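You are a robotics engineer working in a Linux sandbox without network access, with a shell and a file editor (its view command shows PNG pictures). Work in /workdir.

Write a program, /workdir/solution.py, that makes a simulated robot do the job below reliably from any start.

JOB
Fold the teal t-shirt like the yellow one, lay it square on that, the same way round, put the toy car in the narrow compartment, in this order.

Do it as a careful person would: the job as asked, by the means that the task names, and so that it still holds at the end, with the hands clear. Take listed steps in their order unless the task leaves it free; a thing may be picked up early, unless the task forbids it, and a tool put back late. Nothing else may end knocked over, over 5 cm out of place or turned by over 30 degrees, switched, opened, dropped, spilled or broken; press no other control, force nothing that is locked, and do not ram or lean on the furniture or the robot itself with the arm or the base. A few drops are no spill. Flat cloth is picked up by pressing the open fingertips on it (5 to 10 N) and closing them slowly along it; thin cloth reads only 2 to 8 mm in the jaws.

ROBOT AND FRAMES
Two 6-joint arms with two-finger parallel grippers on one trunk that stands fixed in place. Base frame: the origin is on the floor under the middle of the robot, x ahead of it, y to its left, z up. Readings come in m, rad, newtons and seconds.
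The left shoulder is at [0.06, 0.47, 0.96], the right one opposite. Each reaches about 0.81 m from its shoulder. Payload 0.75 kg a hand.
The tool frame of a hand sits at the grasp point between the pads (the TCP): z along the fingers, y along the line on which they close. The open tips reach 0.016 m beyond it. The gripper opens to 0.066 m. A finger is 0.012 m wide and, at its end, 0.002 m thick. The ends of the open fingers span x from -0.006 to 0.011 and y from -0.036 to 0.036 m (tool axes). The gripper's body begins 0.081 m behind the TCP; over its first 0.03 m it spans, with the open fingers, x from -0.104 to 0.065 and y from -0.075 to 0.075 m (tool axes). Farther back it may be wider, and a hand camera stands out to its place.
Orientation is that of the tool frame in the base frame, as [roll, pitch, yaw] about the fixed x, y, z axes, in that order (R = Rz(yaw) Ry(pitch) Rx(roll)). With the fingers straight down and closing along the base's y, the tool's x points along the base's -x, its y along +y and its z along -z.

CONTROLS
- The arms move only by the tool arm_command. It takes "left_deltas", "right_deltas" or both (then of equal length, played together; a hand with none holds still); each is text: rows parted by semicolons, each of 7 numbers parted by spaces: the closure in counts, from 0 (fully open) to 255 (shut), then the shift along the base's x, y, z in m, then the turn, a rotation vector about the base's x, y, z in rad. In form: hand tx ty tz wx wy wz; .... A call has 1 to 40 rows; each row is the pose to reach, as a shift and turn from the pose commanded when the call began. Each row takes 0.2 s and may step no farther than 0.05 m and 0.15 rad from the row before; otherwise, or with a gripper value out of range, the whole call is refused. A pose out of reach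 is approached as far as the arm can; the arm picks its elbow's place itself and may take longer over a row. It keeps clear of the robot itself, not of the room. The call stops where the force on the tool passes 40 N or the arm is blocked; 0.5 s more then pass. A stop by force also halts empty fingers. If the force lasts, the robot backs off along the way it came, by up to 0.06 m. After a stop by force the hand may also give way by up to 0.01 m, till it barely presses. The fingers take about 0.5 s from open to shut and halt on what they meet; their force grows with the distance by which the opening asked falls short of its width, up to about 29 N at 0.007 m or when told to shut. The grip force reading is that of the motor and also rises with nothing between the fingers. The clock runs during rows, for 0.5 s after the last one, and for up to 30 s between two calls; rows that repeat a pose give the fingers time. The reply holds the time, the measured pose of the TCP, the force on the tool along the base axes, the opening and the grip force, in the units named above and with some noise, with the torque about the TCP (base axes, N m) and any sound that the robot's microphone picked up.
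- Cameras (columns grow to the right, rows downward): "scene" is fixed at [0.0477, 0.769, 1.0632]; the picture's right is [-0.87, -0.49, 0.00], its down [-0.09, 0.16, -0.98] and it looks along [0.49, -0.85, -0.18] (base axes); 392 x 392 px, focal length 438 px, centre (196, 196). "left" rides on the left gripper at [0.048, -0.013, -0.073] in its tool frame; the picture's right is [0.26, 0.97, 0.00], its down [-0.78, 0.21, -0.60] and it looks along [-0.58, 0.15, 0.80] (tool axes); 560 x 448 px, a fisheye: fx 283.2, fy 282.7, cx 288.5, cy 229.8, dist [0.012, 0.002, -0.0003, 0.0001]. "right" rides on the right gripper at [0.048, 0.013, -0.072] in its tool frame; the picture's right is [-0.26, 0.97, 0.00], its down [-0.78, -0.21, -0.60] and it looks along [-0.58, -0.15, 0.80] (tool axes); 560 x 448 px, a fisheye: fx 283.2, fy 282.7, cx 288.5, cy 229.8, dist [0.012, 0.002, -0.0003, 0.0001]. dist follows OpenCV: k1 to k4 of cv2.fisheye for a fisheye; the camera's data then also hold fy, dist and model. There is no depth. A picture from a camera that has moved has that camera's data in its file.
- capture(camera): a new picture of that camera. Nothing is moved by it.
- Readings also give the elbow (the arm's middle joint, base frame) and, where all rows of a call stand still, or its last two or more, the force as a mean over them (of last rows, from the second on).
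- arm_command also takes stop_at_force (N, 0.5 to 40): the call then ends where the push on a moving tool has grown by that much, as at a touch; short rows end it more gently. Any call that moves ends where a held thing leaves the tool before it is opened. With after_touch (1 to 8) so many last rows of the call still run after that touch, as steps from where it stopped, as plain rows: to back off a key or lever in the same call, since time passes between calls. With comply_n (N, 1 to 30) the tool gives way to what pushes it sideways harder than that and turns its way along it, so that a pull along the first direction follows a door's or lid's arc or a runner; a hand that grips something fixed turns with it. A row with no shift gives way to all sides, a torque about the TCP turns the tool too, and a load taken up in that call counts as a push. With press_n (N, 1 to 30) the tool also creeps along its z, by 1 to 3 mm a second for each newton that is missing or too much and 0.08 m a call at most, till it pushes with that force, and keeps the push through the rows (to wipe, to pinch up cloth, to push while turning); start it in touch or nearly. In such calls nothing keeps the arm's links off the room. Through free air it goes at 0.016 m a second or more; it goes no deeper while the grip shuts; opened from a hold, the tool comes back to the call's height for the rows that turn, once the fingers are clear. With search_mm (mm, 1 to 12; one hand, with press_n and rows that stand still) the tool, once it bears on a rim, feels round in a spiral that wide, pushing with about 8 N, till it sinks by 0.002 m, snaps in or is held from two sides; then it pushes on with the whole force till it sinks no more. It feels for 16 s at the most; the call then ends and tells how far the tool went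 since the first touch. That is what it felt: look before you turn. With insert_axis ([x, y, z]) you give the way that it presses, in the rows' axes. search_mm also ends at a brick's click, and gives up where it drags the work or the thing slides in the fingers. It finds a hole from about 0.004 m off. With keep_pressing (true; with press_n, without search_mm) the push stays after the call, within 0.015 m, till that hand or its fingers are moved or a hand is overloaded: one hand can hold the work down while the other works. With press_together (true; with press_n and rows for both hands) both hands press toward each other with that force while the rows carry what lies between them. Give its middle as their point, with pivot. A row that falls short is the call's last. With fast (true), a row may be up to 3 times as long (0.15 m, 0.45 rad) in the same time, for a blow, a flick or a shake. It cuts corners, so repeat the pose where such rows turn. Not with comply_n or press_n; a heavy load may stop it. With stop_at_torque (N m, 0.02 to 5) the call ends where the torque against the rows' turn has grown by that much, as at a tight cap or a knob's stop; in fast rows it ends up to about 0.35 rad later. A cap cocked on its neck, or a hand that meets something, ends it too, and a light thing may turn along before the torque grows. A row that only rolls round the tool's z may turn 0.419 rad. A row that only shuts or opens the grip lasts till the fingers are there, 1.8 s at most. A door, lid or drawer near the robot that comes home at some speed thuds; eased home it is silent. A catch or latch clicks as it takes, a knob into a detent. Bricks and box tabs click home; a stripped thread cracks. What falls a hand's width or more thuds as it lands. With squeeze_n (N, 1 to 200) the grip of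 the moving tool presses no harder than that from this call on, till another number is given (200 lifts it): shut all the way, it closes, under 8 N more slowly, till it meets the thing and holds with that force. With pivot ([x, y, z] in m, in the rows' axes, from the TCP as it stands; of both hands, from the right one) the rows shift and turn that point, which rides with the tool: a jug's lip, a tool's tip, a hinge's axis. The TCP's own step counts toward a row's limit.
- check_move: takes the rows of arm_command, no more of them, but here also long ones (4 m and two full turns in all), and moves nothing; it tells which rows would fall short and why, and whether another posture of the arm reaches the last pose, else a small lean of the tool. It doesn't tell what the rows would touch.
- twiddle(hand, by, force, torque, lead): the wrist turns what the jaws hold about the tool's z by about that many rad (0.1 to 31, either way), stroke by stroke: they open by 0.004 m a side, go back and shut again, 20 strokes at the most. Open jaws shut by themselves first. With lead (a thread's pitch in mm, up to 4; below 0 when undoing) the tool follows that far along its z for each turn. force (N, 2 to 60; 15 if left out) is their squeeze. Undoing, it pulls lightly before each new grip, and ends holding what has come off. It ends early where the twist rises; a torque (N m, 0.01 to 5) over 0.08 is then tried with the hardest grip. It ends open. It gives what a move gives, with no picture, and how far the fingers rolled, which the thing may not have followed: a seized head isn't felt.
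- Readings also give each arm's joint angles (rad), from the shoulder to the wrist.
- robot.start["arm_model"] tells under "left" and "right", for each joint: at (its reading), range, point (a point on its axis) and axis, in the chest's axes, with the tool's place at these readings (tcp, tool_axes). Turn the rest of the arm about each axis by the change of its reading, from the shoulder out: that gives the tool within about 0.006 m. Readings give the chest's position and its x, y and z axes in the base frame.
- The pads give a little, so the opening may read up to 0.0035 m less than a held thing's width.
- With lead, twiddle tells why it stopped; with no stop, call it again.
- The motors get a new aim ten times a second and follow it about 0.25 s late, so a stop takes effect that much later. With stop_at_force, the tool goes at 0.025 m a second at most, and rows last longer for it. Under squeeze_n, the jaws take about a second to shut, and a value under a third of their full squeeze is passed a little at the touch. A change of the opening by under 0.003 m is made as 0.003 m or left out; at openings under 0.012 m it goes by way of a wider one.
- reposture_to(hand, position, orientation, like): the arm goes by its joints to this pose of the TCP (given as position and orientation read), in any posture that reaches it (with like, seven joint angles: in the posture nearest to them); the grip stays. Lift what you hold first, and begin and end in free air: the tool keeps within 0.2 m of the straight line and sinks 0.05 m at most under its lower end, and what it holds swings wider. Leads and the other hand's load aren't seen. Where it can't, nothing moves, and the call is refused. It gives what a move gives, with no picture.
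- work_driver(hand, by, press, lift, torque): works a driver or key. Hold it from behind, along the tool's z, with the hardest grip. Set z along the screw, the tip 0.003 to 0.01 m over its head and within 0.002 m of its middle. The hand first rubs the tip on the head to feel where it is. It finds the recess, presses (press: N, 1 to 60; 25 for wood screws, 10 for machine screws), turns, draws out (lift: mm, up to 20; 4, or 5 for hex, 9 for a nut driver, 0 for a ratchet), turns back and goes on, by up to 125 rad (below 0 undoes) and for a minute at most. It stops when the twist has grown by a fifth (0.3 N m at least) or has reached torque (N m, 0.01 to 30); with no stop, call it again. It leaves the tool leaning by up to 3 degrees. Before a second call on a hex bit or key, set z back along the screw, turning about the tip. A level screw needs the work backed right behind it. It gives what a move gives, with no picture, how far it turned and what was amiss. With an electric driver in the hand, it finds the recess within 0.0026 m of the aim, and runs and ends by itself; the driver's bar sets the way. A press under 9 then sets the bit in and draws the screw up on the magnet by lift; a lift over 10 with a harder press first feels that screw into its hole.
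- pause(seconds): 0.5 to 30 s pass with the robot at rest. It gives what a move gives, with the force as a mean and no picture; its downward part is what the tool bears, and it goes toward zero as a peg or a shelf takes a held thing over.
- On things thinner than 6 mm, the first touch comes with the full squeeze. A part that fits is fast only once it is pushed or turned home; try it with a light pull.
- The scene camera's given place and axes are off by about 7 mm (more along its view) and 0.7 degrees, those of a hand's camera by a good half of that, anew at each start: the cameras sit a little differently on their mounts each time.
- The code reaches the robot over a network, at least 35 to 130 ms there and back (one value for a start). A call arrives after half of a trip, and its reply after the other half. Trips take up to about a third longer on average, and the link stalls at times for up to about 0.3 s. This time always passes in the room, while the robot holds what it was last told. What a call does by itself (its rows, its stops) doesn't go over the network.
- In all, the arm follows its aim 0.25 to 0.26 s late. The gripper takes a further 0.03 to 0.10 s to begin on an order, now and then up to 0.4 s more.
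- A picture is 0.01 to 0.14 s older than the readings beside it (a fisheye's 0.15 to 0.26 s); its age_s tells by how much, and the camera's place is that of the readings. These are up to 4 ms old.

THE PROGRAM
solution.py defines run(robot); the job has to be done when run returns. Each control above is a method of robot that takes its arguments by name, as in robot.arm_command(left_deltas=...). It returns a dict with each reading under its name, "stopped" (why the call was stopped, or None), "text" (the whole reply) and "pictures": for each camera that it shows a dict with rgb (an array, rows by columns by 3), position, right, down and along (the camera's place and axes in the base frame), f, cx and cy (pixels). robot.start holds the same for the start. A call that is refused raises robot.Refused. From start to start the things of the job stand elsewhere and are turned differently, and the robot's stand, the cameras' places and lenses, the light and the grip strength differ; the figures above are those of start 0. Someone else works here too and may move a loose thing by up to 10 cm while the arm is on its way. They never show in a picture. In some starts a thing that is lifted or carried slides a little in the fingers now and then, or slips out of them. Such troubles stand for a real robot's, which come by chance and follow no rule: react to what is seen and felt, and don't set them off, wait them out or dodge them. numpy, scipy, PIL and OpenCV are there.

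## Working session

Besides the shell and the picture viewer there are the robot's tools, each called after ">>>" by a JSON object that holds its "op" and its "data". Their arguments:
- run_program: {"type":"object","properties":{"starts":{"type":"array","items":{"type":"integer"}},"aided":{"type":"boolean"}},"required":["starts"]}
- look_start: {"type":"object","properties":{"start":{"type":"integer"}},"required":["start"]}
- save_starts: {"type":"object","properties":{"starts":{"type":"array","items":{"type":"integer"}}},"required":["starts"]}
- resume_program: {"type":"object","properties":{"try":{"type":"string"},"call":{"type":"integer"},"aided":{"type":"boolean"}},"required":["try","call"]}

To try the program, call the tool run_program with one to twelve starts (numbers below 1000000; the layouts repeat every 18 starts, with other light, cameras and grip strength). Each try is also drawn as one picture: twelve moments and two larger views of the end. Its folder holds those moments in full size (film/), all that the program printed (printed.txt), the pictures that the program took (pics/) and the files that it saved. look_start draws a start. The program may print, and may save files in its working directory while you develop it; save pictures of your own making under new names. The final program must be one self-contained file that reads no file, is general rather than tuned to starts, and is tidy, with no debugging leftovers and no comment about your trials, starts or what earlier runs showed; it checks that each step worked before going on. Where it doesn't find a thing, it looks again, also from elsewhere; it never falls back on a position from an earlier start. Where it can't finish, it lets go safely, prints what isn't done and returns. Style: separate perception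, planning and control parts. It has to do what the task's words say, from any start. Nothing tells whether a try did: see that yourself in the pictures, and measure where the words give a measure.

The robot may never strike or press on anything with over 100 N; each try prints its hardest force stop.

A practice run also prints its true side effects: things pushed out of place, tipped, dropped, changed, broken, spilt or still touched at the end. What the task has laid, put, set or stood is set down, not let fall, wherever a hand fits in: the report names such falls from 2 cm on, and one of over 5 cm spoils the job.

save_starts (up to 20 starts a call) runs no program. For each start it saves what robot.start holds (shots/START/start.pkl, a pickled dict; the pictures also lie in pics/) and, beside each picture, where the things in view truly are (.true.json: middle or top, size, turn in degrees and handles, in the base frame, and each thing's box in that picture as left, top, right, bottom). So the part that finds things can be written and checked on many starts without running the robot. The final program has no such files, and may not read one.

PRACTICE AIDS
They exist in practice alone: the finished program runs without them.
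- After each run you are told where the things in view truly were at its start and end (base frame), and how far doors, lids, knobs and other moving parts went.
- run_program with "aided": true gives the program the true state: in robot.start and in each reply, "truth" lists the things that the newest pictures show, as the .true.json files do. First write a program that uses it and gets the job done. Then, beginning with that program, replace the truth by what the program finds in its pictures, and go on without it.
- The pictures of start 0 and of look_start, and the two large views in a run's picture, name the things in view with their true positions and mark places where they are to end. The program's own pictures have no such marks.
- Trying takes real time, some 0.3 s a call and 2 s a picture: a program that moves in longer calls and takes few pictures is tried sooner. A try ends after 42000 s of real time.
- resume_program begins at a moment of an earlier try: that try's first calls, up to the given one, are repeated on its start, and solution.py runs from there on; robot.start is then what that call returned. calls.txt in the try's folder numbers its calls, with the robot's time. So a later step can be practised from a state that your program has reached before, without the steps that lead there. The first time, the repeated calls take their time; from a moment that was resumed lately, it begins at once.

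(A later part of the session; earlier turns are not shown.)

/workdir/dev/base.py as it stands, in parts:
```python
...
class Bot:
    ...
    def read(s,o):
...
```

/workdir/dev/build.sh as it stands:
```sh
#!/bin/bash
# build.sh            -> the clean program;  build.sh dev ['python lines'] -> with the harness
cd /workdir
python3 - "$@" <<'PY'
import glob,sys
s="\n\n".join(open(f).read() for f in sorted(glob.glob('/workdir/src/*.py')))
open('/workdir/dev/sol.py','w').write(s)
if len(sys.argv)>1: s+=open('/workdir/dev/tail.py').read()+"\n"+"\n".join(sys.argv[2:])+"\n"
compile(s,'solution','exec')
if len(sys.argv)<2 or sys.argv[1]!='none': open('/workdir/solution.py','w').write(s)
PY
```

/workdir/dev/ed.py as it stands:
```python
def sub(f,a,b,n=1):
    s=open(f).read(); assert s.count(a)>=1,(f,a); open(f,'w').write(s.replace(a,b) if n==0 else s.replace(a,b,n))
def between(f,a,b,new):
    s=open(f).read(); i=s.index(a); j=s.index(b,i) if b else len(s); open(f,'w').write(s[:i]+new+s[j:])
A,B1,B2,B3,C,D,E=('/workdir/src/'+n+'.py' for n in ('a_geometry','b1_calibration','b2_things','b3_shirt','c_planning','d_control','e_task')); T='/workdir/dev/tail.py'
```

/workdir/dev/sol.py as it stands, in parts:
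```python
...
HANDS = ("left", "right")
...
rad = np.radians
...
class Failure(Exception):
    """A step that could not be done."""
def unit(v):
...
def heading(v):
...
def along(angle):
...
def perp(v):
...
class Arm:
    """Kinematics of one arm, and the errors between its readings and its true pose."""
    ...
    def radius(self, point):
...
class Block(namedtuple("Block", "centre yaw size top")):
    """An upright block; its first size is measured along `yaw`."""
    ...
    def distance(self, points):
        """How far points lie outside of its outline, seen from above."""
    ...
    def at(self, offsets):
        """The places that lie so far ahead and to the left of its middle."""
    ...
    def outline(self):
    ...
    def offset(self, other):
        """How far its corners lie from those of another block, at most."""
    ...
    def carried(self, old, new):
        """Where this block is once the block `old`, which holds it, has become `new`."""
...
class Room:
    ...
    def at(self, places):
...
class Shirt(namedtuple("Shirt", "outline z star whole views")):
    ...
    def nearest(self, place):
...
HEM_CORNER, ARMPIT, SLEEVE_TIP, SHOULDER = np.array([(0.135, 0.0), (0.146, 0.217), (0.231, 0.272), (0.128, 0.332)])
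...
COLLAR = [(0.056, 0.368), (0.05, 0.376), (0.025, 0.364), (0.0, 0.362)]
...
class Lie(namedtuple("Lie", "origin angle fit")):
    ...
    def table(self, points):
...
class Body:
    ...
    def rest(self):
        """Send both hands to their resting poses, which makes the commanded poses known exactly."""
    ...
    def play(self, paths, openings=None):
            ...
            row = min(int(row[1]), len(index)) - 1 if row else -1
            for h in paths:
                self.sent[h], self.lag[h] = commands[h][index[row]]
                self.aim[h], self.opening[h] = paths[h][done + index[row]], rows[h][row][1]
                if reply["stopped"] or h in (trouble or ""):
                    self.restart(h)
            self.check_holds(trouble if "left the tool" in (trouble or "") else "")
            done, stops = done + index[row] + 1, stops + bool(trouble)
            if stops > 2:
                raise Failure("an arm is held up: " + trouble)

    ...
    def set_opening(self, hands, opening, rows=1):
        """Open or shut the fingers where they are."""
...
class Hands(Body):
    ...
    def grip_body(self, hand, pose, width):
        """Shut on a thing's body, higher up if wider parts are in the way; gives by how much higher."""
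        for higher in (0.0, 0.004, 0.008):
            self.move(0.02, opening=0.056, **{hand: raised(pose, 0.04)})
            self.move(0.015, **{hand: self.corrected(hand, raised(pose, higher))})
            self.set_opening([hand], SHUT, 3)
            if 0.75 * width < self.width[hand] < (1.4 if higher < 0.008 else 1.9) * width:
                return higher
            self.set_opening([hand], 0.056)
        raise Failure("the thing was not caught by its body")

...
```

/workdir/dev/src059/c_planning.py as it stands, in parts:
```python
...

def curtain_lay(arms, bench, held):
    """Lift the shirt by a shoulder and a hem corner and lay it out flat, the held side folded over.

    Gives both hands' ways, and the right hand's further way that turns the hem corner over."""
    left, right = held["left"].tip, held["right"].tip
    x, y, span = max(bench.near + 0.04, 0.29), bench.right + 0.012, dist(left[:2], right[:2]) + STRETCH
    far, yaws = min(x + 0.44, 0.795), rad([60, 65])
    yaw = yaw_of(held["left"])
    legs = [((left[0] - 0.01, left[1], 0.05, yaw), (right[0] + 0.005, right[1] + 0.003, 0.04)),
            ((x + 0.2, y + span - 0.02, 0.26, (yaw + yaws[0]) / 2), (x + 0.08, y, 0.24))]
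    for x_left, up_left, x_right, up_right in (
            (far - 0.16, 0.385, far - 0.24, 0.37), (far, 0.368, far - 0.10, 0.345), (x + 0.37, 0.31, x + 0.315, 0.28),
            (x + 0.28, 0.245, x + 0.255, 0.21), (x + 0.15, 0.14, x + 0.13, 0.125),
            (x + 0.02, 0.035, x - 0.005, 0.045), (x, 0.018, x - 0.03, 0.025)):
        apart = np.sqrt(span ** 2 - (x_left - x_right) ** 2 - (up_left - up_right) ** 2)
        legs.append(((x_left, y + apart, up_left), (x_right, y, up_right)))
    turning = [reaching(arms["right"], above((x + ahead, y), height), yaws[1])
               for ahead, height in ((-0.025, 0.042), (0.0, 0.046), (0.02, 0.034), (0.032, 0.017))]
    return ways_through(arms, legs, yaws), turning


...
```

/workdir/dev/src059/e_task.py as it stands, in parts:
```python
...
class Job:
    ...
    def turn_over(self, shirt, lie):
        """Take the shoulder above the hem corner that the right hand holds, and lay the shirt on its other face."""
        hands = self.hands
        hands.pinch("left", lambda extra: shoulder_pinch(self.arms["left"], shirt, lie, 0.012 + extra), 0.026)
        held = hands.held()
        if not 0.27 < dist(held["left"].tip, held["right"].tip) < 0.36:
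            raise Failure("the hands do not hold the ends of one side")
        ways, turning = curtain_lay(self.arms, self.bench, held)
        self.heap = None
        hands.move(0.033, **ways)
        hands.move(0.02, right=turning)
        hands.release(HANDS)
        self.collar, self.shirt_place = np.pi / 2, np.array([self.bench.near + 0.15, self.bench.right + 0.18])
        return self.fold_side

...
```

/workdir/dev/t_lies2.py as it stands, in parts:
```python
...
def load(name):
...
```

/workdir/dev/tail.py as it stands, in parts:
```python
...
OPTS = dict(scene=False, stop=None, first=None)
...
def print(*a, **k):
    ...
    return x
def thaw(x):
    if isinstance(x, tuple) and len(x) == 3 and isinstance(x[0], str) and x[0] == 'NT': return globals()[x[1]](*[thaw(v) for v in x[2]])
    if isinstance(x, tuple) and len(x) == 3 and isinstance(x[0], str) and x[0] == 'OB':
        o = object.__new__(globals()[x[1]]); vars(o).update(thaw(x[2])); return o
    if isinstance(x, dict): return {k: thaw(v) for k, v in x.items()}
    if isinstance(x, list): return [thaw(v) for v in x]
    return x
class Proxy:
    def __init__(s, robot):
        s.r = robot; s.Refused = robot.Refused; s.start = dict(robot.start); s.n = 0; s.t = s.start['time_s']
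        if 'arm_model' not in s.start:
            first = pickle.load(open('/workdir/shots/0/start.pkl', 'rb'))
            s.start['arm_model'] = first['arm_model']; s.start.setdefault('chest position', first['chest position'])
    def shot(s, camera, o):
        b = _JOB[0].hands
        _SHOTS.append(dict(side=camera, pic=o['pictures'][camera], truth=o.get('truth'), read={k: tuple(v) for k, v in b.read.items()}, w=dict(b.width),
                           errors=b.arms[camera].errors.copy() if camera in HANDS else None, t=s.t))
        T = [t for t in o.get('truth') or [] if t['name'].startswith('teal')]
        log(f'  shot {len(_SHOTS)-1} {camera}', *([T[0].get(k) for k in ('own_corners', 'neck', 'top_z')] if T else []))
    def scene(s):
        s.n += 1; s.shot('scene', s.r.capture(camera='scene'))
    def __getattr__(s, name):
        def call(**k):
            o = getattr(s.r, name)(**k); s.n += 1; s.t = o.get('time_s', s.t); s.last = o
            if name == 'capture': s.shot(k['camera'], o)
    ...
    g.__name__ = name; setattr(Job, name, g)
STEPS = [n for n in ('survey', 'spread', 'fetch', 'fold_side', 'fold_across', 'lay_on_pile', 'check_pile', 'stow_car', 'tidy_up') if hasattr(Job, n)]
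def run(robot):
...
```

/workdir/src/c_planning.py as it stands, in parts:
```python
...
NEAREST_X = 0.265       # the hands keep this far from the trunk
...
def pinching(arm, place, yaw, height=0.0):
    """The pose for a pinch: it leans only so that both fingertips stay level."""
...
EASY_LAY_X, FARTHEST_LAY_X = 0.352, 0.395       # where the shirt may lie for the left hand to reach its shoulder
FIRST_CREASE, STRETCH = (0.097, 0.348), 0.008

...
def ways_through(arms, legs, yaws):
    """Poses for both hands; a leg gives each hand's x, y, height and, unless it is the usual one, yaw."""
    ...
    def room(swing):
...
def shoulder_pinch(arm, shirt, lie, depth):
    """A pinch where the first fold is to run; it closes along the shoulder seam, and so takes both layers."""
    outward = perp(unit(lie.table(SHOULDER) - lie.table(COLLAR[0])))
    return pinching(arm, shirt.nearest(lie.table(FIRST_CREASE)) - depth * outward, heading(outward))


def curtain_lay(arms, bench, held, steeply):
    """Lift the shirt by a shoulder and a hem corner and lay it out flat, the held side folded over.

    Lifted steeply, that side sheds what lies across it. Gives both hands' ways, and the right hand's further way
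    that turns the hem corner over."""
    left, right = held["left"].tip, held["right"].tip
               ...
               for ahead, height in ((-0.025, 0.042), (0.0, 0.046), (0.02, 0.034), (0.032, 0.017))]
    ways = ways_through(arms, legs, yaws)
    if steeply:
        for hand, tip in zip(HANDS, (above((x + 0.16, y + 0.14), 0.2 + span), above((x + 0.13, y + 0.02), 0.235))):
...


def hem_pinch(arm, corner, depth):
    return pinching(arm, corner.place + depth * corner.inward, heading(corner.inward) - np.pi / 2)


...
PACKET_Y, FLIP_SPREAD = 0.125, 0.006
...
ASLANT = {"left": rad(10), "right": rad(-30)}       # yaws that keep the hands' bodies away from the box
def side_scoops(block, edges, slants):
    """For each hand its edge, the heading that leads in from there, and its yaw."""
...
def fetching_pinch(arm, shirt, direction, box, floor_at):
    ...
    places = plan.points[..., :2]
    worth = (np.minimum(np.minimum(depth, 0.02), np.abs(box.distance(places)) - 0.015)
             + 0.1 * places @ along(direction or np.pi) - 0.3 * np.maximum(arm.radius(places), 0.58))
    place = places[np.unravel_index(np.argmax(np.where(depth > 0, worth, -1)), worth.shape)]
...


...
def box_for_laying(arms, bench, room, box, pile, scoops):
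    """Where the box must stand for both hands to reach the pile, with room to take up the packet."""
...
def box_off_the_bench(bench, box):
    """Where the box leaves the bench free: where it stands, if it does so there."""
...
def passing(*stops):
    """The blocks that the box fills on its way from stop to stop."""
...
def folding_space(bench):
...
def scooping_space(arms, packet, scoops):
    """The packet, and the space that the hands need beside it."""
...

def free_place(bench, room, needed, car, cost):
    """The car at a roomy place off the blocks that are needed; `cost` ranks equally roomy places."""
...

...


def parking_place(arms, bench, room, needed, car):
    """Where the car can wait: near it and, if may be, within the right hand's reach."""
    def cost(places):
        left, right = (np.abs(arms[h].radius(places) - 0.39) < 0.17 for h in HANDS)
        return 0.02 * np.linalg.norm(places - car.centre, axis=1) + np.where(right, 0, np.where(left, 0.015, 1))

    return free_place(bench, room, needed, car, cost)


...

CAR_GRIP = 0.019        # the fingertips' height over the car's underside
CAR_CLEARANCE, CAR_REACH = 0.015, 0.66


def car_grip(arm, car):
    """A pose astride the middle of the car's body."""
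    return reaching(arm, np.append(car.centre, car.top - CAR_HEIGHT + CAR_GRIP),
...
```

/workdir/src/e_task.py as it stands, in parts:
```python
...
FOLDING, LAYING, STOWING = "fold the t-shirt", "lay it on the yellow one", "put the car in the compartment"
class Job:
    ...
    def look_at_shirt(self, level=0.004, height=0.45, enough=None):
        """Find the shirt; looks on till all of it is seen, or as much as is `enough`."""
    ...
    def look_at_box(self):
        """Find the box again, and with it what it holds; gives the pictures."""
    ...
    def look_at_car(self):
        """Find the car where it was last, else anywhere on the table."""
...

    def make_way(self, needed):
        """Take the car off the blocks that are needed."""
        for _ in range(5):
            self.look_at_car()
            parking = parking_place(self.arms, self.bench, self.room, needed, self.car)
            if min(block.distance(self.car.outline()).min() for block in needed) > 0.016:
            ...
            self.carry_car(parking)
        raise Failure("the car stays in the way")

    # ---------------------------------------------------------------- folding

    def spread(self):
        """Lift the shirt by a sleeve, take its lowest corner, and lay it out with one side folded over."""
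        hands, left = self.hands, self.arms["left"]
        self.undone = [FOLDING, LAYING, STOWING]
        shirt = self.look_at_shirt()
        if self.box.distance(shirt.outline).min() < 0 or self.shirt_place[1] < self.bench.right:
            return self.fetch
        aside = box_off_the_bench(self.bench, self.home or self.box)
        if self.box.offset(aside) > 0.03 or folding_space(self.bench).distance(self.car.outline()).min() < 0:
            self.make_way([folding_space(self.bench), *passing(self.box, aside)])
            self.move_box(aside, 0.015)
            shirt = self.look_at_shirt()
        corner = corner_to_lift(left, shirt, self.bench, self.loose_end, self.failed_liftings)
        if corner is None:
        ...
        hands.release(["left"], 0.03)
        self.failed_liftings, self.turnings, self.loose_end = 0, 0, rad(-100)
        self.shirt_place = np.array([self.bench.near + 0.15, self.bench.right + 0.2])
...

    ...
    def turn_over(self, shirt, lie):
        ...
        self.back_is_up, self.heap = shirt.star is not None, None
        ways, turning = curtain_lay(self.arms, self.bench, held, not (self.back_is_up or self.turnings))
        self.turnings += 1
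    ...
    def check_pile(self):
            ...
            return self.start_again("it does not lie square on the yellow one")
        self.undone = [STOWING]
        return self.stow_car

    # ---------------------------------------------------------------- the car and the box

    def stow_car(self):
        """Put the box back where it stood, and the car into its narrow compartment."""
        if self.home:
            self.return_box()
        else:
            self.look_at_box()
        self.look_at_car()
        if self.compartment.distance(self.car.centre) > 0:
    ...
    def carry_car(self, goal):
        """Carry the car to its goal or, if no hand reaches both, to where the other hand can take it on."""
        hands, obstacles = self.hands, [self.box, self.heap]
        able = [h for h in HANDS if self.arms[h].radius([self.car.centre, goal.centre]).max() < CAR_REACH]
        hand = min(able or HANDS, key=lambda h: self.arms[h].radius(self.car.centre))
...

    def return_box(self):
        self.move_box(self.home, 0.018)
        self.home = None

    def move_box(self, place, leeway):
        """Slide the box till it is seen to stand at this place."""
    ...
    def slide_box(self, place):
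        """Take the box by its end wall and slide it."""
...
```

```bash
cd /workdir; grep -n "NOTE" runs/060_start106/log.txt | cut -c1-170 | sed -n 91,135p; cat dev/t_plan.py | head -50; python3 -c "
import pickle
B=pickle.load(open('/workdir/dev/benches.pkl','rb'))
print(type(B), len(B))
"
```

```text
329:NOTE find_shirt n=2 shot=58 c=[ 0.437 -0.214] yaw=19 size=[0.233 0.212] star=[ 0.4254 -0.2143] whole=True
330:NOTE STEP fetch after call 263 t=455.5 real=1629
333:NOTE find_shirt n=1 shot=59 c=[ 0.426 -0.213] yaw=19 size=[0.208 0.189] star=[ 0.4148 -0.2142] whole=False
336:NOTE find_shirt n=2 shot=60 c=[ 0.426 -0.213] yaw=19 size=[0.208 0.189] star=[ 0.4145 -0.2136] whole=False
339:NOTE find_shirt n=3 shot=61 c=[ 0.426 -0.212] yaw=19 size=[0.208 0.189] star=[ 0.4144 -0.2139] whole=True
343:NOTE SHUT {'right': (0.0032, [0.486, -0.131, 0.786])}
348:NOTE STEP spread after call 279 t=484.8 real=1847
352:NOTE find_shirt n=1 shot=62 c=[0.449 0.11 ] yaw=9 size=[0.188 0.169] star=None whole=True
355:NOTE find_shirt n=2 shot=63 c=[0.448 0.11 ] yaw=10 size=[0.188 0.169] star=None whole=True
358:NOTE find_car c=[0.299 0.062] yaw=91 size=[0.074 0.041]
359:NOTE parking_place c=[ 0.269 -0.124] yaw=0 size=[0.074 0.041]
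362:NOTE find_car c=[0.299 0.067] yaw=91 size=[0.074 0.041]
366:NOTE SHUT {'left': (0.0269, [0.299, 0.068, 0.758])}
367:NOTE STOP 509.6 stopped in row 9 (left hand): the held thing left the tool; the commanded pose is now the measured one
369:NOTE PRINT Trouble in spread: the left hand lost its hold
374:NOTE STEP spread after call 302 t=516.8 real=1872
378:NOTE find_shirt n=1 shot=66 c=[0.448 0.111] yaw=10 size=[0.188 0.169] star=None whole=True
381:NOTE find_shirt n=2 shot=67 c=[0.447 0.111] yaw=10 size=[0.186 0.169] star=None whole=True
384:NOTE find_car c=[ 0.248 -0.026] yaw=117 size=[0.074 0.041]
385:NOTE parking_place c=[ 0.269 -0.124] yaw=0 size=[0.074 0.041]
389:NOTE find_car c=[ 0.247 -0.022] yaw=117 size=[0.074 0.041]
393:NOTE SHUT {'right': (0.0269, [0.25, -0.026, 0.757])}
400:NOTE find_car c=[ 0.301 -0.115] yaw=-174 size=[0.074 0.041]
401:NOTE parking_place c=[ 0.269 -0.124] yaw=0 size=[0.074 0.041]
404:NOTE find_car c=[ 0.301 -0.114] yaw=-175 size=[0.074 0.041]
406:NOTE STOP 559.7 stopped in row 3 (right hand): the force on the tool passed its limit at 48 N (the readings are from after the stop); the commanded pose is now the me
407:NOTE STOP 561.0 stopped in row 2 (right hand): the force on the tool passed its limit at 49 N (the readings are from after the stop); the commanded pose is now the me
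410:NOTE SHUT {'right': (0.0, [0.308, -0.103, 0.807])}
413:NOTE STOP 565.6 stopped in row 3 (right hand): the force on the tool passed its limit at 54 N (the readings are from after the stop); the commanded pose is now the me
416:NOTE SHUT {'right': (0.0, [0.304, -0.108, 0.807])}
419:NOTE STOP 570.2 stopped in row 3 (right hand): the force on the tool passed its limit at 65 N (the readings are from after the stop); the commanded pose is now the me
422:NOTE SHUT {'right': (0.0, [0.305, -0.109, 0.807])}
424:NOTE PRINT Trouble in spread: the thing was not caught by its body
429:NOTE STEP spread after call 348 t=579.6 real=1927
433:NOTE find_shirt n=1 shot=72 c=[0.448 0.111] yaw=9 size=[0.187 0.17 ] star=None whole=True
436:NOTE find_shirt n=2 shot=73 c=[0.448 0.111] yaw=9 size=[0.187 0.17 ] star=None whole=True
440:NOTE find_car c=[ 0.302 -0.112] yaw=12 size=[0.074 0.041]
441:NOTE parking_place c=[ 0.269 -0.124] yaw=0 size=[0.074 0.041]
444:NOTE find_car c=[ 0.301 -0.111] yaw=12 size=[0.074 0.041]
448:NOTE SHUT {'right': (0.037, [0.303, -0.113, 0.757])}
453:NOTE SHUT {'right': (0.0361, [0.301, -0.108, 0.769])}
458:NOTE SHUT {'right': (0.0351, [0.3, -0.113, 0.77])}
465:NOTE find_car c=[ 0.27  -0.121] yaw=-180 size=[0.074 0.041]
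466:NOTE parking_place c=[ 0.269 -0.124] yaw=0 size=[0.074 0.041]
471:NOTE find_box c=[ 0.343 -0.25 ] yaw=0 size=[0.303 0.214]
from t_col import *
from viz import bgr
ims=[]
for s in (map(int,sys.argv[1].split(',')) if len(sys.argv)>1 else range(18)):
    L,arms,V,T=calsurvey(s); t0=time.time()
    bench=bench_on(T); pile=find_pile(V); car=find_car(V); box=find_box(V,pile); comp=find_compartment(V,box,pile); shirt=find_shirt(V,0.004)
    t1=time.time(); room=Room(V,T,[box,car,shirt.block(0.0)]); off=box_off_the_bench(bench,box)
    needA=[folding_space(bench)]+passing(box,off)
    def free(c,need): return min(b.distance(c.corners()).min() for b in need)
    parkA=car if free(car,needA)>0.015 else parking_place(arms,bench,room,needA,car)
    packet=Block(np.array([max(bench.near-0.085,NEAREST_X)+0.2,PACKET_Y+0.005]),0.0,np.array([0.195,0.185]),0.77); sc=side_scoops(packet,packet.at([(0.035,0.092),(0.035,-0.092)]),ASLANT)
    lay=box_for_laying(arms,bench,room,off,pile.carried(box,off),sc); P=pile.carried(box,lay)
    needB=scooping_space(arms,packet,sc)+passing(off,lay,box)
    parked=parking_place(arms,bench,room,needB,parkA); park=parked.centre; t2=time.time()
    held={h:scooping(arms[h],*sc[h],0.022,0.008,0) for h in HANDS}; W=carrying(arms,packet,held,P)
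    print(s,f'{t2-t1:.1f}s near {bench.near:.3f} A',round(free(car,needA),3),parkA is not car and parkA.centre.round(3),'off',off is not box,'lay',lay.centre.round(3),np.degrees(lay.yaw).round(),'hand',lay.distance(scooping_hull(arms['right'],sc['right'])).min().round(3),'room',room.at(lay.outline()).min().round(3),min(room.at(b.outline()).min() for b in passing(off,lay,box)[1:-1]).round(3),
      'rL',round(arms['left'].radius(W['left'][-1].tip),3),'m',[round(min(arms[h].margin(p) for p in W[h]+[held[h]]),2) for h in HANDS],'lean',[np.degrees(np.arccos(-p.R[2,2])).round() for p in (held['right'],W['left'][-1])],'B',round(free(parkA,needB),3),park.round(3),round(min(b.distance(park) for b in needB),3),room.at(park[None]).round(3),np.degrees(parked.yaw).round(),round(free(parked,needB),3),np.degrees(yaw_of(car_grip(arms['right'],parked))).round())
    plan=Plan(0.75,cell=0.004); im=np.dstack([plan.blend(V,lambda v:v.colour[...,k])[0] for k in (2,1,0)]); im=np.clip(im*170,0,255).astype(np.uint8).copy()
    im[room.at(plan.points[...,:2].reshape(-1,2)).reshape(im.shape[:2])<0.002,0]//=3
    px=lambda p:np.int32(np.round(plan.pixels(p)))
    hand=min(HANDS,key=lambda h:arms[h].radius(park))
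    for b,col in [(box,(255,0,0)),(off,(255,255,0)),(lay,(0,0,255)),(parkA,(0,255,0)),(parked,(0,0,255))]+[(b,(0,0,0)) for b in needB[:3]]: cv2.polylines(im,[px(b.corners())],True,col,1)
    ims.append(np.rot90(im[::-1][:, :],1).copy()[40:230, 30:340])
montage(ims,5 if len(ims)>6 else 3,'/workdir/dev/t.png',1,list(range(len(ims))))
<class 'dict'> 18
```

```bash
cd /workdir; cp -r src dev/src060; cd dev; python3 - <<'EOF'
from ed import *
# 1
sub(C,'''def curtain_lay(arms, bench, held, steeply):
    """Lift the shirt by a shoulder and a hem corner and lay it out flat, the held side folded over.

    Lifted steeply, that side sheds what lies across it. Gives both hands' ways, and the right hand's further way
    that turns the hem corner over."""''','''def curtain_lay(arms, bench, held):
    """Lift the shirt by a shoulder and a hem corner and lay it out flat, the held side folded over.

    Gives both hands' ways, and the right hand's further way that turns the hem corner over."""''')
between(C,'''    ways = ways_through(arms, legs, yaws)
    if steeply:''','''

def hem_pinch''','''    return ways_through(arms, legs, yaws), turning
''')
sub(E,"curtain_lay(self.arms, self.bench, held, not (self.back_is_up or self.turnings))","curtain_lay(self.arms, self.bench, held)")
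# 2
sub(C,'''FIRST_CREASE, STRETCH = (0.097, 0.348), 0.008''','''FIRST_CREASE, NEAR_THE_SLEEVE, STRETCH = (0.097, 0.348), (0.115, 0.339), 0.008''')
sub(C,'''    """A pinch where the first fold is to run; it closes along the shoulder seam, and so takes both layers."""
    outward = perp(unit(lie.table(SHOULDER) - lie.table(COLLAR[0])))
    return pinching(arm, shirt.nearest(lie.table(FIRST_CREASE)) - depth * outward, heading(outward))''','''    """A pinch that closes along the shoulder seam, and so takes both layers.

    If the front is up it is where the first fold is to run, else where the sleeve will leave the print in sight."""
    outward = perp(unit(lie.table(SHOULDER) - lie.table(COLLAR[0])))
    place = shirt.nearest(lie.table(NEAR_THE_SLEEVE if shirt.star is None else FIRST_CREASE))
    return pinching(arm, place - depth * outward, heading(outward))''')
# 3
sub(E,"self.failed_liftings, self.turnings, self.loose_end = 0, 0, rad(-100)","self.failed_liftings, self.turnings, self.loose_end = 0, 0, rad(-100 if self.liftings % 3 else 0)")
EOF
grep -n "direction or np.pi\|loose_end" ../src/*.py
```

```text
../src/c_planning.py:316:             + 0.1 * places @ along(direction or np.pi) - 0.3 * np.maximum(arm.radius(places), 0.58))
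../src/e_task.py:22:        self.loose_end = None       # the heading in which a good corner to lift it by is to be sought
../src/e_task.py:160:        corner = corner_to_lift(left, shirt, self.bench, self.loose_end, self.failed_liftings)
../src/e_task.py:166:        self.loose_end = self.heap = None
../src/e_task.py:171:        self.failed_liftings, self.turnings, self.loose_end = 0, 0, rad(-100 if self.liftings % 3 else 0)
../src/e_task.py:227:        pose = fetching_pinch(self.arms[hand], shirt, self.loose_end, self.box, self.floor_at)
../src/e_task.py:279:            self.collar, self.loose_end, self.shirt_place = np.pi, rad(10), np.array([self.bench.near + 0.17, 0.13])
../src/e_task.py:285:        self.loose_end, self.shirt_place = rad(45), self.shirt_place - [0.06, 0.0]
../src/e_task.py:418:            self.loose_end = self.arms[hand].bearing(self.shirt_place) + np.pi
```

```bash
cd /workdir/dev; python3 - <<'EOF'
from ed import *
sub(C,'''    worth = (np.minimum(np.minimum(depth, 0.02), np.abs(box.distance(places)) - 0.015)
             + 0.1 * places @ along(direction or np.pi) - 0.3 * np.maximum(arm.radius(places), 0.58))''',
'''    toward = along(np.pi if direction is None else direction)
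    worth = (np.minimum(np.minimum(depth, 0.02), np.abs(box.distance(places)) - 0.015)
             + 0.1 * places @ toward - 0.3 * np.maximum(arm.radius(places), 0.58))''')
# 4
sub(C,'''def parking_place(arms, bench, room, needed, car):
    """Where the car can wait: near it and, if may be, within the right hand's reach."""
    def cost(places):
        left, right = (np.abs(arms[h].radius(places) - 0.39) < 0.17 for h in HANDS)
        return 0.02 * np.linalg.norm(places - car.centre, axis=1) + np.where(right, 0, np.where(left, 0.015, 1))
''','''def parking_place(arms, bench, room, box, needed, car):
    """Where the car can wait: near it, never against the box and, if may be, within the right hand's reach."""
    def cost(places):
        left, right = (np.abs(arms[h].radius(places) - 0.39) < 0.17 for h in HANDS)
        return (0.02 * np.linalg.norm(places - car.centre, axis=1) + np.where(right, 0, np.where(left, 0.015, 1))
                + (box.distance(places) < FINGER_ROOM))
''')
sub(C,'''def free_place(bench''','''CAR_GRIP = 0.019        # the fingertips' height over the car's underside
FINGER_ROOM = 0.052     # what the open fingers need on each side of the car's middle
CAR_CLEARANCE, CAR_REACH = 0.015, 0.66


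def free_place(bench''')
sub(C,'''CAR_GRIP = 0.019        # the fingertips' height over the car's underside
CAR_CLEARANCE, CAR_REACH = 0.015, 0.66


def car_grip''','''def box_off_the_car(room, box, car):
    """Where the box leaves the fingers room beside the car: where it stands, if it does so there."""
    fingers = car.at([(0, FINGER_ROOM), (0, -FINGER_ROOM)])
    if box.distance(fingers).min() > -0.004 or box.distance(car.centre) < 0:
        return box
    places = [box._replace(centre=box.centre + 0.04 * along(way)) for way in box.yaw + rad(np.arange(0, 360, 45))]
    return max(places, key=lambda place: place.distance(fingers).min() + 2 * min(room.at(place.outline()).min(), 0.01))


def car_grip''')
sub(E,'''    def make_way(self, needed):
        """Take the car off the blocks that are needed."""
        for _ in range(5):
            self.look_at_car()
            parking = parking_place(self.arms, self.bench, self.room, needed, self.car)''','''    def make_way(self, needed, wanted=()):
        """Take the car off the blocks that are needed, if may be to a place off those wanted later, too."""
        for _ in range(5):
            self.look_at_car()
            parking = parking_place(self.arms, self.bench, self.room, self.box, [*needed, *wanted], self.car)''')
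sub(E,'''        aside = box_off_the_bench(self.bench, self.home or self.box)
        if self.box.offset(aside) > 0.03 or folding_space(self.bench).distance(self.car.outline()).min() < 0:
            self.make_way([folding_space(self.bench), *passing(self.box, aside)])
            self.move_box(aside, 0.015)
            shirt = self.look_at_shirt()
''','''        if self.clear_bench():
            shirt = self.look_at_shirt()
''')
sub(E,'''        raise Failure("the car stays in the way")
''','''        raise Failure("the car stays in the way")

    def clear_bench(self):
        """Move the box and the car out of the space that folding takes; tells whether any was in it."""
        space, aside = folding_space(self.bench), box_off_the_bench(self.bench, self.home or self.box)
        box_in_it = self.box.offset(aside) > 0.03
        if box_in_it:
            self.make_way(passing(self.box, aside), [space])
            self.move_box(aside, 0.015)
        car_in_it = space.distance(self.car.outline()).min() < 0
        if car_in_it:
            self.make_way([space], [self.box])
        return box_in_it or car_in_it
''')
# 5
sub(E,'''        self.undone = [STOWING]
        return self.stow_car
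''','''        self.undone = [STOWING]
        return self.put_box_back
''')
sub(E,'''    def stow_car(self):
        """Put the box back where it stood, and the car into its narrow compartment."""
        if self.home:
            self.return_box()
        else:
            self.look_at_box()
        self.look_at_car()''','''    def put_box_back(self):
        if self.home:
            self.move_box(self.home, 0.018)
            self.home = None
        return self.stow_car

    def stow_car(self):
        """Put the car into the narrow compartment, till it is seen there."""
        self.look_at_box()
        self.look_at_car()''')
sub(E,'''    def return_box(self):
        self.move_box(self.home, 0.018)
        self.home = None

''','')
sub(E,'''        if self.home:
            self.return_box()
        self.hands.rest()''','''        self.put_box_back()
        self.hands.rest()''')
sub(E,'''        hands, obstacles = self.hands, [self.box, self.heap]
''','''        hands, obstacles, place = self.hands, [self.box, self.heap], box_off_the_car(self.room, self.box, self.car)
        if place is not self.box:
            self.slide_box(place)
            return
''')
sub(D,'''            if 0.75 * width < self.width[hand] < (1.4 if higher < 0.008 else 1.9) * width:
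                return higher
            self.set_opening([hand], 0.056)
        raise''','''            caught = self.width[hand] / width
            if 0.75 < caught < (1.4 if higher < 0.008 else 1.9):
                return higher
            self.set_opening([hand], 0.056)
            if caught <= 0.75:
                break
        raise''')
# 6
sub(D,'''            if stops > 2:
''','''            if stops > 2 or "force" in (trouble or ""):
''')
sub(T,"'check_pile', 'stow_car'","'check_pile', 'put_box_back', 'stow_car'")
EOF
grep -h "NOTE STOP" ../runs/0[3-6]*/log.txt | sed -E 's/NOTE STOP [0-9.]+ //; s/[0-9.]+/N/g' | cut -c1-150 | sort | uniq -c | sort -rn; grep -n "heap" ../src/e_task.py
```

```text
     93 right hand out of reach, approached as far as the arm can: row N (row N: the arm would meet the robot's body; short by N m and N rad)
     41 right hand out of reach, approached as far as the arm can: row N (row N: joint N at its end (N is at the shoulder); short by N m and N rad)
     36 right hand out of reach, approached as far as the arm can: row N (row N: joint N, N at its end (N is at the shoulder); short by N m and N rad)
     12 right hand out of reach, approached as far as the arm can: row N (row N: the arm would meet the other arm; short by N m and N rad)
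     10 right hand out of reach, approached as far as the arm can: row N (row N: the arm can't take that pose from this posture; short by N m and N rad)
      6 stopped in row N (right hand): the held thing left the tool; the commanded pose is now the measured one
      6 stopped in row N (right hand): the force on the tool passed its limit at N N (the readings are from after the stop); the commanded pose is now the mea
      6 stopped in row N (right hand): the force on the tool passed its limit at N N (the readings are from after the stop) (hand on the other arm); the comma
      6 stopped in row N (left hand): the held thing left the tool; the commanded pose is now the measured one
      5 stopped in row N (left hand): the force on the tool passed its limit at N N (the readings are from after the stop) (hand on the other arm); the comman
      3 stopped in row N (left hand): the force on the tool passed its limit at N N (the readings are from after the stop); the commanded pose is now the meas
      3 left hand out of reach, approached as far as the arm can: row N (row N: the arm would meet the other arm; short by N m and N rad)
      2 right hand out of reach, approached as far as the arm can: row N (row N: the arm is stretched; short by N m and N rad)
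      1 left hand out of reach, approached as far as the arm can: row N (row N: the arm is stretched; short by N m and N rad)
18:        self.bench = self.room = self.box = self.pile = self.compartment = self.car = self.heap = None
65:            self.heap = None
68:        self.heap = shirt.block(0.0)._replace(top=TABLE_Z + 2 * PACKET_HEIGHT)
69:        self.shirt_place = self.heap.centre
175:        self.loose_end = self.heap = None
223:        self.back_is_up, self.heap = shirt.star is not None, None
356:        hands, obstacles, place = self.hands, [self.box, self.heap], box_off_the_car(self.room, self.box, self.car)
422:        on_the_table = self.heap and self.heap.centre[0] > self.bench.near + 0.05
```

```bash
cd /workdir/dev; grep -c "NOTE STOP" ../runs/05[4-9]*/log.txt ../runs/06*/log.txt | grep -v ":0"; grep "other arm" ../runs/0[3-6]*/log.txt | cut -d: -f1 | uniq -c; cat dry.py | head -60
```

```text
../runs/055_start58/log.txt:2
../runs/055_start65/log.txt:1
../runs/056_start72/log.txt:12
../runs/056_start73/log.txt:12
../runs/056_start76/log.txt:9
../runs/056_start77/log.txt:6
../runs/056_start78/log.txt:9
../runs/056_start79/log.txt:9
../runs/056_start80/log.txt:6
../runs/056_start85/log.txt:12
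../runs/056_start86/log.txt:6
../runs/059_start91/log.txt:3
../runs/059_start92/log.txt:3
../runs/059_start94/log.txt:2
../runs/059_start95/log.txt:3
../runs/060_start105/log.txt:1
../runs/060_start106/log.txt:98
     25 ../runs/051_start10/log.txt
      4 ../runs/059_start91/log.txt
      3 ../runs/059_start92/log.txt
      1 ../runs/059_start94/log.txt
"""kinematic dry run stub"""
```

```bash
cd /workdir/dev; for r in 059_start91 059_start92 059_start94 059_start95 060_start105 055_start65; do echo == $r; grep -A2 "NOTE STOP" ../runs/$r/log.txt | cut -c1-175 | head -14; done
```

```text
== 059_start91
NOTE STOP 274.9 left hand out of reach, approached as far as the arm can: row 28 (row 28: the arm would meet the other arm; short by 0.006 m and 0.0 rad)
NOTE STOP 275.6 left hand out of reach, approached as far as the arm can: row 1 (row 1: the arm would meet the other arm; short by 0.04 m and 0.07 rad)
NOTE STOP 276.4 left hand out of reach, approached as far as the arm can: row 1 (row 1: the arm would meet the other arm; short by 0.037 m and 0.07 rad)
  #154 t=276.4 (1539s) move left tip=[0.4679 0.1172 0.901 ] e=[0. 0. 0.] eR=[0. 0. 0.] w=0.0028 m=0.26 F=[15.5, -13.7, 26.3]
NOTE PRINT Trouble in letting go: an arm is held up: left hand out of reach, approached as far as the arm can: row 1 (row 1: the arm would meet the other arm; short by 0.037 m
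== 059_start92
NOTE STOP 488.2 stopped in row 29 (left hand): the force on the tool passed its limit at 40 N (the readings are from after the stop) (hand on the other arm); the commanded pos
NOTE STOP 489.8 stopped in row 3 (left hand): the force on the tool passed its limit at 40 N (the readings are from after the stop) (hand on the other arm); the commanded pose
  #264 t=489.8 (2824s) move left tip=[0.3975 0.1494 0.8318] e=[0. 0. 0.] eR=[0. 0. 0.] w=0.0046 m=0.23 F=[-1.9, 1.8, -2.7]
  #265 t=490.7 (2832s) _logged_set left tip=[0.3967 0.1494 0.8318] e=[-0.8  0.1 -0. ] eR=[-0.1  0.2  0.1] w=0.0406 m=0.74 F=[-2.2, 1.8, -0.7]
--
NOTE STOP 576.7 stopped in row 29 (left hand): the force on the tool passed its limit at 40 N (the readings are from after the stop) (hand on the other arm); the commanded pos
  #307 t=576.7 (3279s) move left tip=[0.4139 0.13   0.872 ] e=[0. 0. 0.] eR=[0. 0. 0.] w=0.0021 m=0.23 F=[-6.4, 6.8, -3.3]
  #308 t=577.7 (3289s) _logged_set left tip=[0.4156 0.1296 0.8724] e=[ 1.7 -0.4  0.4] eR=[-0.3 -0.1  0.6] w=0.0396 m=0.77 F=[-0.7, 2.6, -0.9]
== 059_start94
NOTE STOP 313.7 stopped in row 29 (left hand): the force on the tool passed its limit at 40 N (the readings are from after the stop) (hand on the other arm); the commanded pos
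  #178 t=314.9 (1603s) move left tip=[0.4454 0.1441 0.8359] e=[ 23.  -21.   65.9] eR=[-6.8 -5.7  4.2] w=0.0032 m=0.24 F=[10.4, -4.1, 37.8]
  #179 t=316.1 (1615s) _logged_set left tip=[0.4451 0.1448 0.8349] e=[ 22.7 -20.3  64.9] eR=[-6.8 -5.8  4.1] w=0.0403 m=0.56 F=[6.1, -0.4, 35.7]
--
NOTE STOP 612.8 stopped in row 4 (left hand): the held thing left the tool; the commanded pose is now the measured one
  #343 t=612.8 (3459s) move left tip=[0.5242 0.2788 0.7961] e=[0. 0. 0.] eR=[0. 0. 0.] w=0.0 m=0.21 F=[4.8, -1.7, 4.5]
  #343 t=612.8 (3459s) move right tip=[ 0.3878 -0.0011  0.7841] e=[0. 0. 0.] eR=[0. 0. 0.] w=0.0019 m=0.20 F=[-11.9, -16.9, 3.0]
== 059_start95
NOTE STOP 279.0 right hand out of reach, approached as far as the arm can: row 1 (row 1: the arm can't take that pose from this posture; short by 0.003 m and 0.035 rad)
  #165 t=286.7 (1403s) move left tip=[0.5143 0.183  0.7685] e=[-1.7 -1.9 -1.5] eR=[ 0.1  0.3 -0.2] w=0.0043 m=0.45 F=[3.0, -0.5, 4.2]
  #165 t=286.7 (1403s) move right tip=[0.515  0.0702 0.7856] e=[-1.   5.1 15.6] eR=[-2.6  0.1 -0.7] w=0.0043 m=0.03 F=[6.0, 5.5, 2.8]
NOTE STOP 287.9 right hand out of reach, approached as far as the arm can: row 3 (row 3: joint 6 at its end (1 is at the shoulder); short by 0.012 m and 0.0 rad)
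  #167 t=288.9 (1430s) fold_across left tip=[0.504  0.1745 0.7727] e=[-3.1  1.4 -7.2] eR=[ 0.2  0.8 -0. ] w=0.04 m=0.45 F=[14.3, -3.9, -8.9]
  #167 t=288.9 (1430s) fold_across right tip=[0.5098 0.0812 0.7959] e=[ 3.6  4.7 16.4] eR=[ 1.2 -1.1  0.1] w=0.0403 m=0.11 F=[20.9, 19.0, -8.6]
--
NOTE STOP 459.5 stopped in row 11 (left hand): the held thing left the tool; the commanded pose is now the measured one
  #272 t=459.5 (1927s) move left tip=[ 0.3518 -0.0181  0.8243] e=[0. 0. 0.] eR=[0. 0. 0.] w=0.0 m=0.21 F=[10.9, -17.8, -3.2]
NOTE PRINT Trouble in stow_car: the left hand lost its hold
== 060_start105
NOTE STOP 283.1 stopped in row 34 (right hand): the held thing left the tool; the commanded pose is now the measured one
  #168 t=283.1 (1485s) move left tip=[0.3457 0.3727 0.8227] e=[0. 0. 0.] eR=[0. 0. 0.] w=0.0014 m=0.18 F=[3.9, -0.6, 0.7]
  #168 t=283.1 (1485s) move right tip=[ 0.3432 -0.0011  0.8207] e=[0. 0. 0.] eR=[0. 0. 0.] w=0.0 m=0.20 F=[3.3, 5.8, 1.2]
== 055_start65
NOTE STOP 256.3 stopped in row 4 (right hand): the held thing left the tool; the commanded pose is now the measured one
  #132 t=256.3 (1501s) move right tip=[ 0.4423 -0.4247  0.7669] e=[0. 0. 0.] eR=[0. 0. 0.] w=0.0268 m=0.65 F=[1.1, 0.1, 0.5]
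NOTE PRINT Trouble in lay_on_pile: the right hand lost its hold
```

```bash
cd /workdir/dev; python3 - <<'EOF'
import pickle
B=pickle.load(open('benches.pkl','rb')); print(B[0] if not isinstance(B[0],dict) else B[0].keys())
EOF
cat > t_park.py <<'EOF'
from h import *
src=open('/workdir/dev/tail.py').read(); exec(src[src.index('def thaw'):src.index('class Proxy')])
seen={}
for f in sorted(glob.glob('/workdir/runs/0[56]*_start*/snaps.pkl'))[::-1]:
    s=int(f.split('start')[1].split('/')[0])
    if s%18 in seen: continue
    S=pickle.load(open(f,'rb')); S=[x for x in S if x['step']=='spread']
    if S and 'room' in S[0]['job']: seen[s%18]=(s,S[0])
for k in sorted(seen):
    s,x=seen[k]; J=thaw(x['job']); arms={h:Arm(x['model'][h],np.array(x['chest'])) for h in HANDS}
    bench,room,box,car,pile=(J[n] for n in ('bench','room','box','car','pile'))
    free=lambda c,need: round(min(b.distance(c.outline()).min() for b in need),3)
    fr=lambda b,c: round(b.distance(c.at([(0,FINGER_ROOM),(0,-FINGER_ROOM)])).min(),3)
    space,off=folding_space(bench),box_off_the_bench(bench,box); out=[k,s,'car',car.centre.round(2),'fr',fr(box,car)]
    c=car
    if box.offset(off)>0.03:
        out+=['aside']
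        if free(c,passing(box,off))<=0.016: c=parking_place(arms,bench,room,box,passing(box,off)+[space],c); out+=['A1',c.centre.round(2),free(c,passing(box,off)+[space]),fr(box,c),fr(off,c)]
    else: off=box
    if free(c,[space])<0: c=parking_place(arms,bench,room,off,[space,off],c); out+=['A2',c.centre.round(2),free(c,[space,off]),fr(off,c)]
    packet=Block(np.array([max(bench.near-0.085,NEAREST_X)+0.2,PACKET_Y+0.005]),0.0,np.array([0.195,0.185]),0.77); sc=side_scoops(packet,packet.at([(0.02,0.092),(0.02,-0.092)]),ASLANT)
    lay=box_for_laying(arms,bench,room,off,pile.carried(box,off),sc); need=scooping_space(arms,packet,sc)+passing(off,lay,box)
    if free(c,need)<=0.016: out+=['B fr',fr(off,c)]; c=parking_place(arms,bench,room,off,need,c); out+=[c.centre.round(2),free(c,need),fr(off,c)]
    out+=['end fr',fr(box,c)]
    if free(c,passing(lay,off))<=0.016: out+=['R1!']
    if free(c,[space])<0: c2=parking_place(arms,bench,room,off,[space,off],c); out+=['R2',c2.centre.round(2),free(c2,[space,off]),fr(off,c2)]
    print(*out)
EOF
python3 t_park.py
```

```text
(36, array([ 0.332, -0.05 ,  0.47 ]))
0 108 car [ 0.47 -0.25] fr 0.033 B fr 0.033 [ 0.37 -0.02] 0.011 0.24 end fr 0.24 R2 [ 0.39 -0.15] 0.025 0.127
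1 109 car [ 0.46 -0.42] fr 0.118 B fr 0.118 [ 0.46 -0.44] 0.004 0.152 end fr 0.152 R1!
2 110 car [ 0.42 -0.15] fr 0.031 B fr 0.031 [ 0.34 -0.05] 0.037 0.152 end fr 0.152 R2 [ 0.34 -0.15] 0.025 0.083
3 93 car [ 0.38 -0.19] fr 0.068 B fr 0.068 [ 0.34 -0.06] 0.025 0.136 end fr 0.136 R2 [ 0.34 -0.15] 0.041 0.094
4 94 car [ 0.39 -0.15] fr 0.137 B fr 0.137 [ 0.46 -0.44] 0.028 0.121 end fr 0.121
5 95 car [ 0.3 -0.2] fr 0.036 aside B fr 0.035 [0.3  0.02] 0.034 0.131 end fr 0.051 R2 [ 0.3  -0.15] 0.025 0.034
6 96 car [ 0.3  -0.36] fr 0.035 B fr 0.035 [ 0.29 -0.46] 0.025 0.043 end fr 0.043
7 97 car [ 0.39 -0.29] fr 0.108 B fr 0.108 [ 0.34 -0.08] 0.023 0.208 end fr 0.208 R2 [ 0.34 -0.15] 0.025 0.166
8 98 car [ 0.41 -0.23] fr 0.044 aside B fr 0.054 [ 0.46 -0.42] 0.035 0.065 end fr 0.077
9 99 car [ 0.35 -0.35] fr 0.078 B fr 0.078 [ 0.39 -0.46] 0.024 0.101 end fr 0.101
10 100 car [ 0.4  -0.31] fr 0.044 aside B fr 0.03 [ 0.37 -0.01] 0.012 0.13 end fr 0.116 R2 [ 0.39 -0.15] 0.025 0.034
11 101 car [ 0.44 -0.38] fr 0.046 B fr 0.046 [ 0.45 -0.43] 0.036 0.091 end fr 0.091
12 102 car [ 0.29 -0.33] fr 0.193 aside B fr 0.188 [ 0.5  -0.41] 0.036 0.014 end fr 0.042
13 103 car [ 0.44 -0.27] fr 0.031 aside B fr 0.057 [ 0.46 -0.42] 0.037 0.094 end fr 0.125
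14 104 car [ 0.34 -0.36] fr 0.075 B fr 0.075 [ 0.29 -0.09] 0.029 0.199 end fr 0.199 R2 [ 0.29 -0.15] 0.025 0.146
15 105 car [ 0.34 -0.16] fr 0.095 aside B fr 0.094 [ 0.31 -0.08] 0.034 0.12 end fr 0.142 R2 [ 0.31 -0.15] 0.041 0.146
16 106 car [ 0.4  -0.31] fr 0.08 aside A1 [ 0.29 -0.31] 0.022 0.055 0.064 B fr 0.064 [0.29 0.06] 0.026 0.197 end fr 0.063 R2 [ 0.29 -0.15] 0.025 0.034
17 107 car [ 0.38 -0.35] fr 0.02 B fr 0.02 [ 0.35 -0.49] 0.038 0.086 end fr 0.086
```

```bash
cd /workdir/dev; cat > b61.sh <<'EOF'
./build.sh dev "
OPTS['stop']=lambda name,hist: time.time()-_T0>(6000 if name=='spread' else 7000)
"
EOF
bash b61.sh; awk 'length>120' sol.py | head; python3 - <<'EOF'
# crude undefined-name check
import ast,builtins,symtable
src=open('/workdir/dev/sol.py').read(); ns={}; exec(compile(src,'s','exec'),ns)
def walk(t):
    for s in t.get_symbols():
        if s.is_global() and s.is_referenced() and s.get_name() not in ns and not hasattr(builtins,s.get_name()): print('undefined',t.get_name(),s.get_name())
    for c in t.get_children(): walk(c)
walk(symtable.symtable(src,'s','exec'))
import re
for n in ns:
    if not n.startswith('__') and len(re.findall(r'\b'+n+r'\b',src))<2: print('unused',n)
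for m in set(re.findall(r'def (\w+)\(self',src)):
    if len(re.findall(r'\.'+m+r'\b',src))<1 and not m.startswith('__'): print('unused method',m)
for m in set(re.findall(r'self\.(\w+)\(',src)):
    if not re.search(r'def '+m+r'\(',src): print('no method',m)
EOF
```

```text
undefined top p
undefined top h
undefined top side
no method _replace
```

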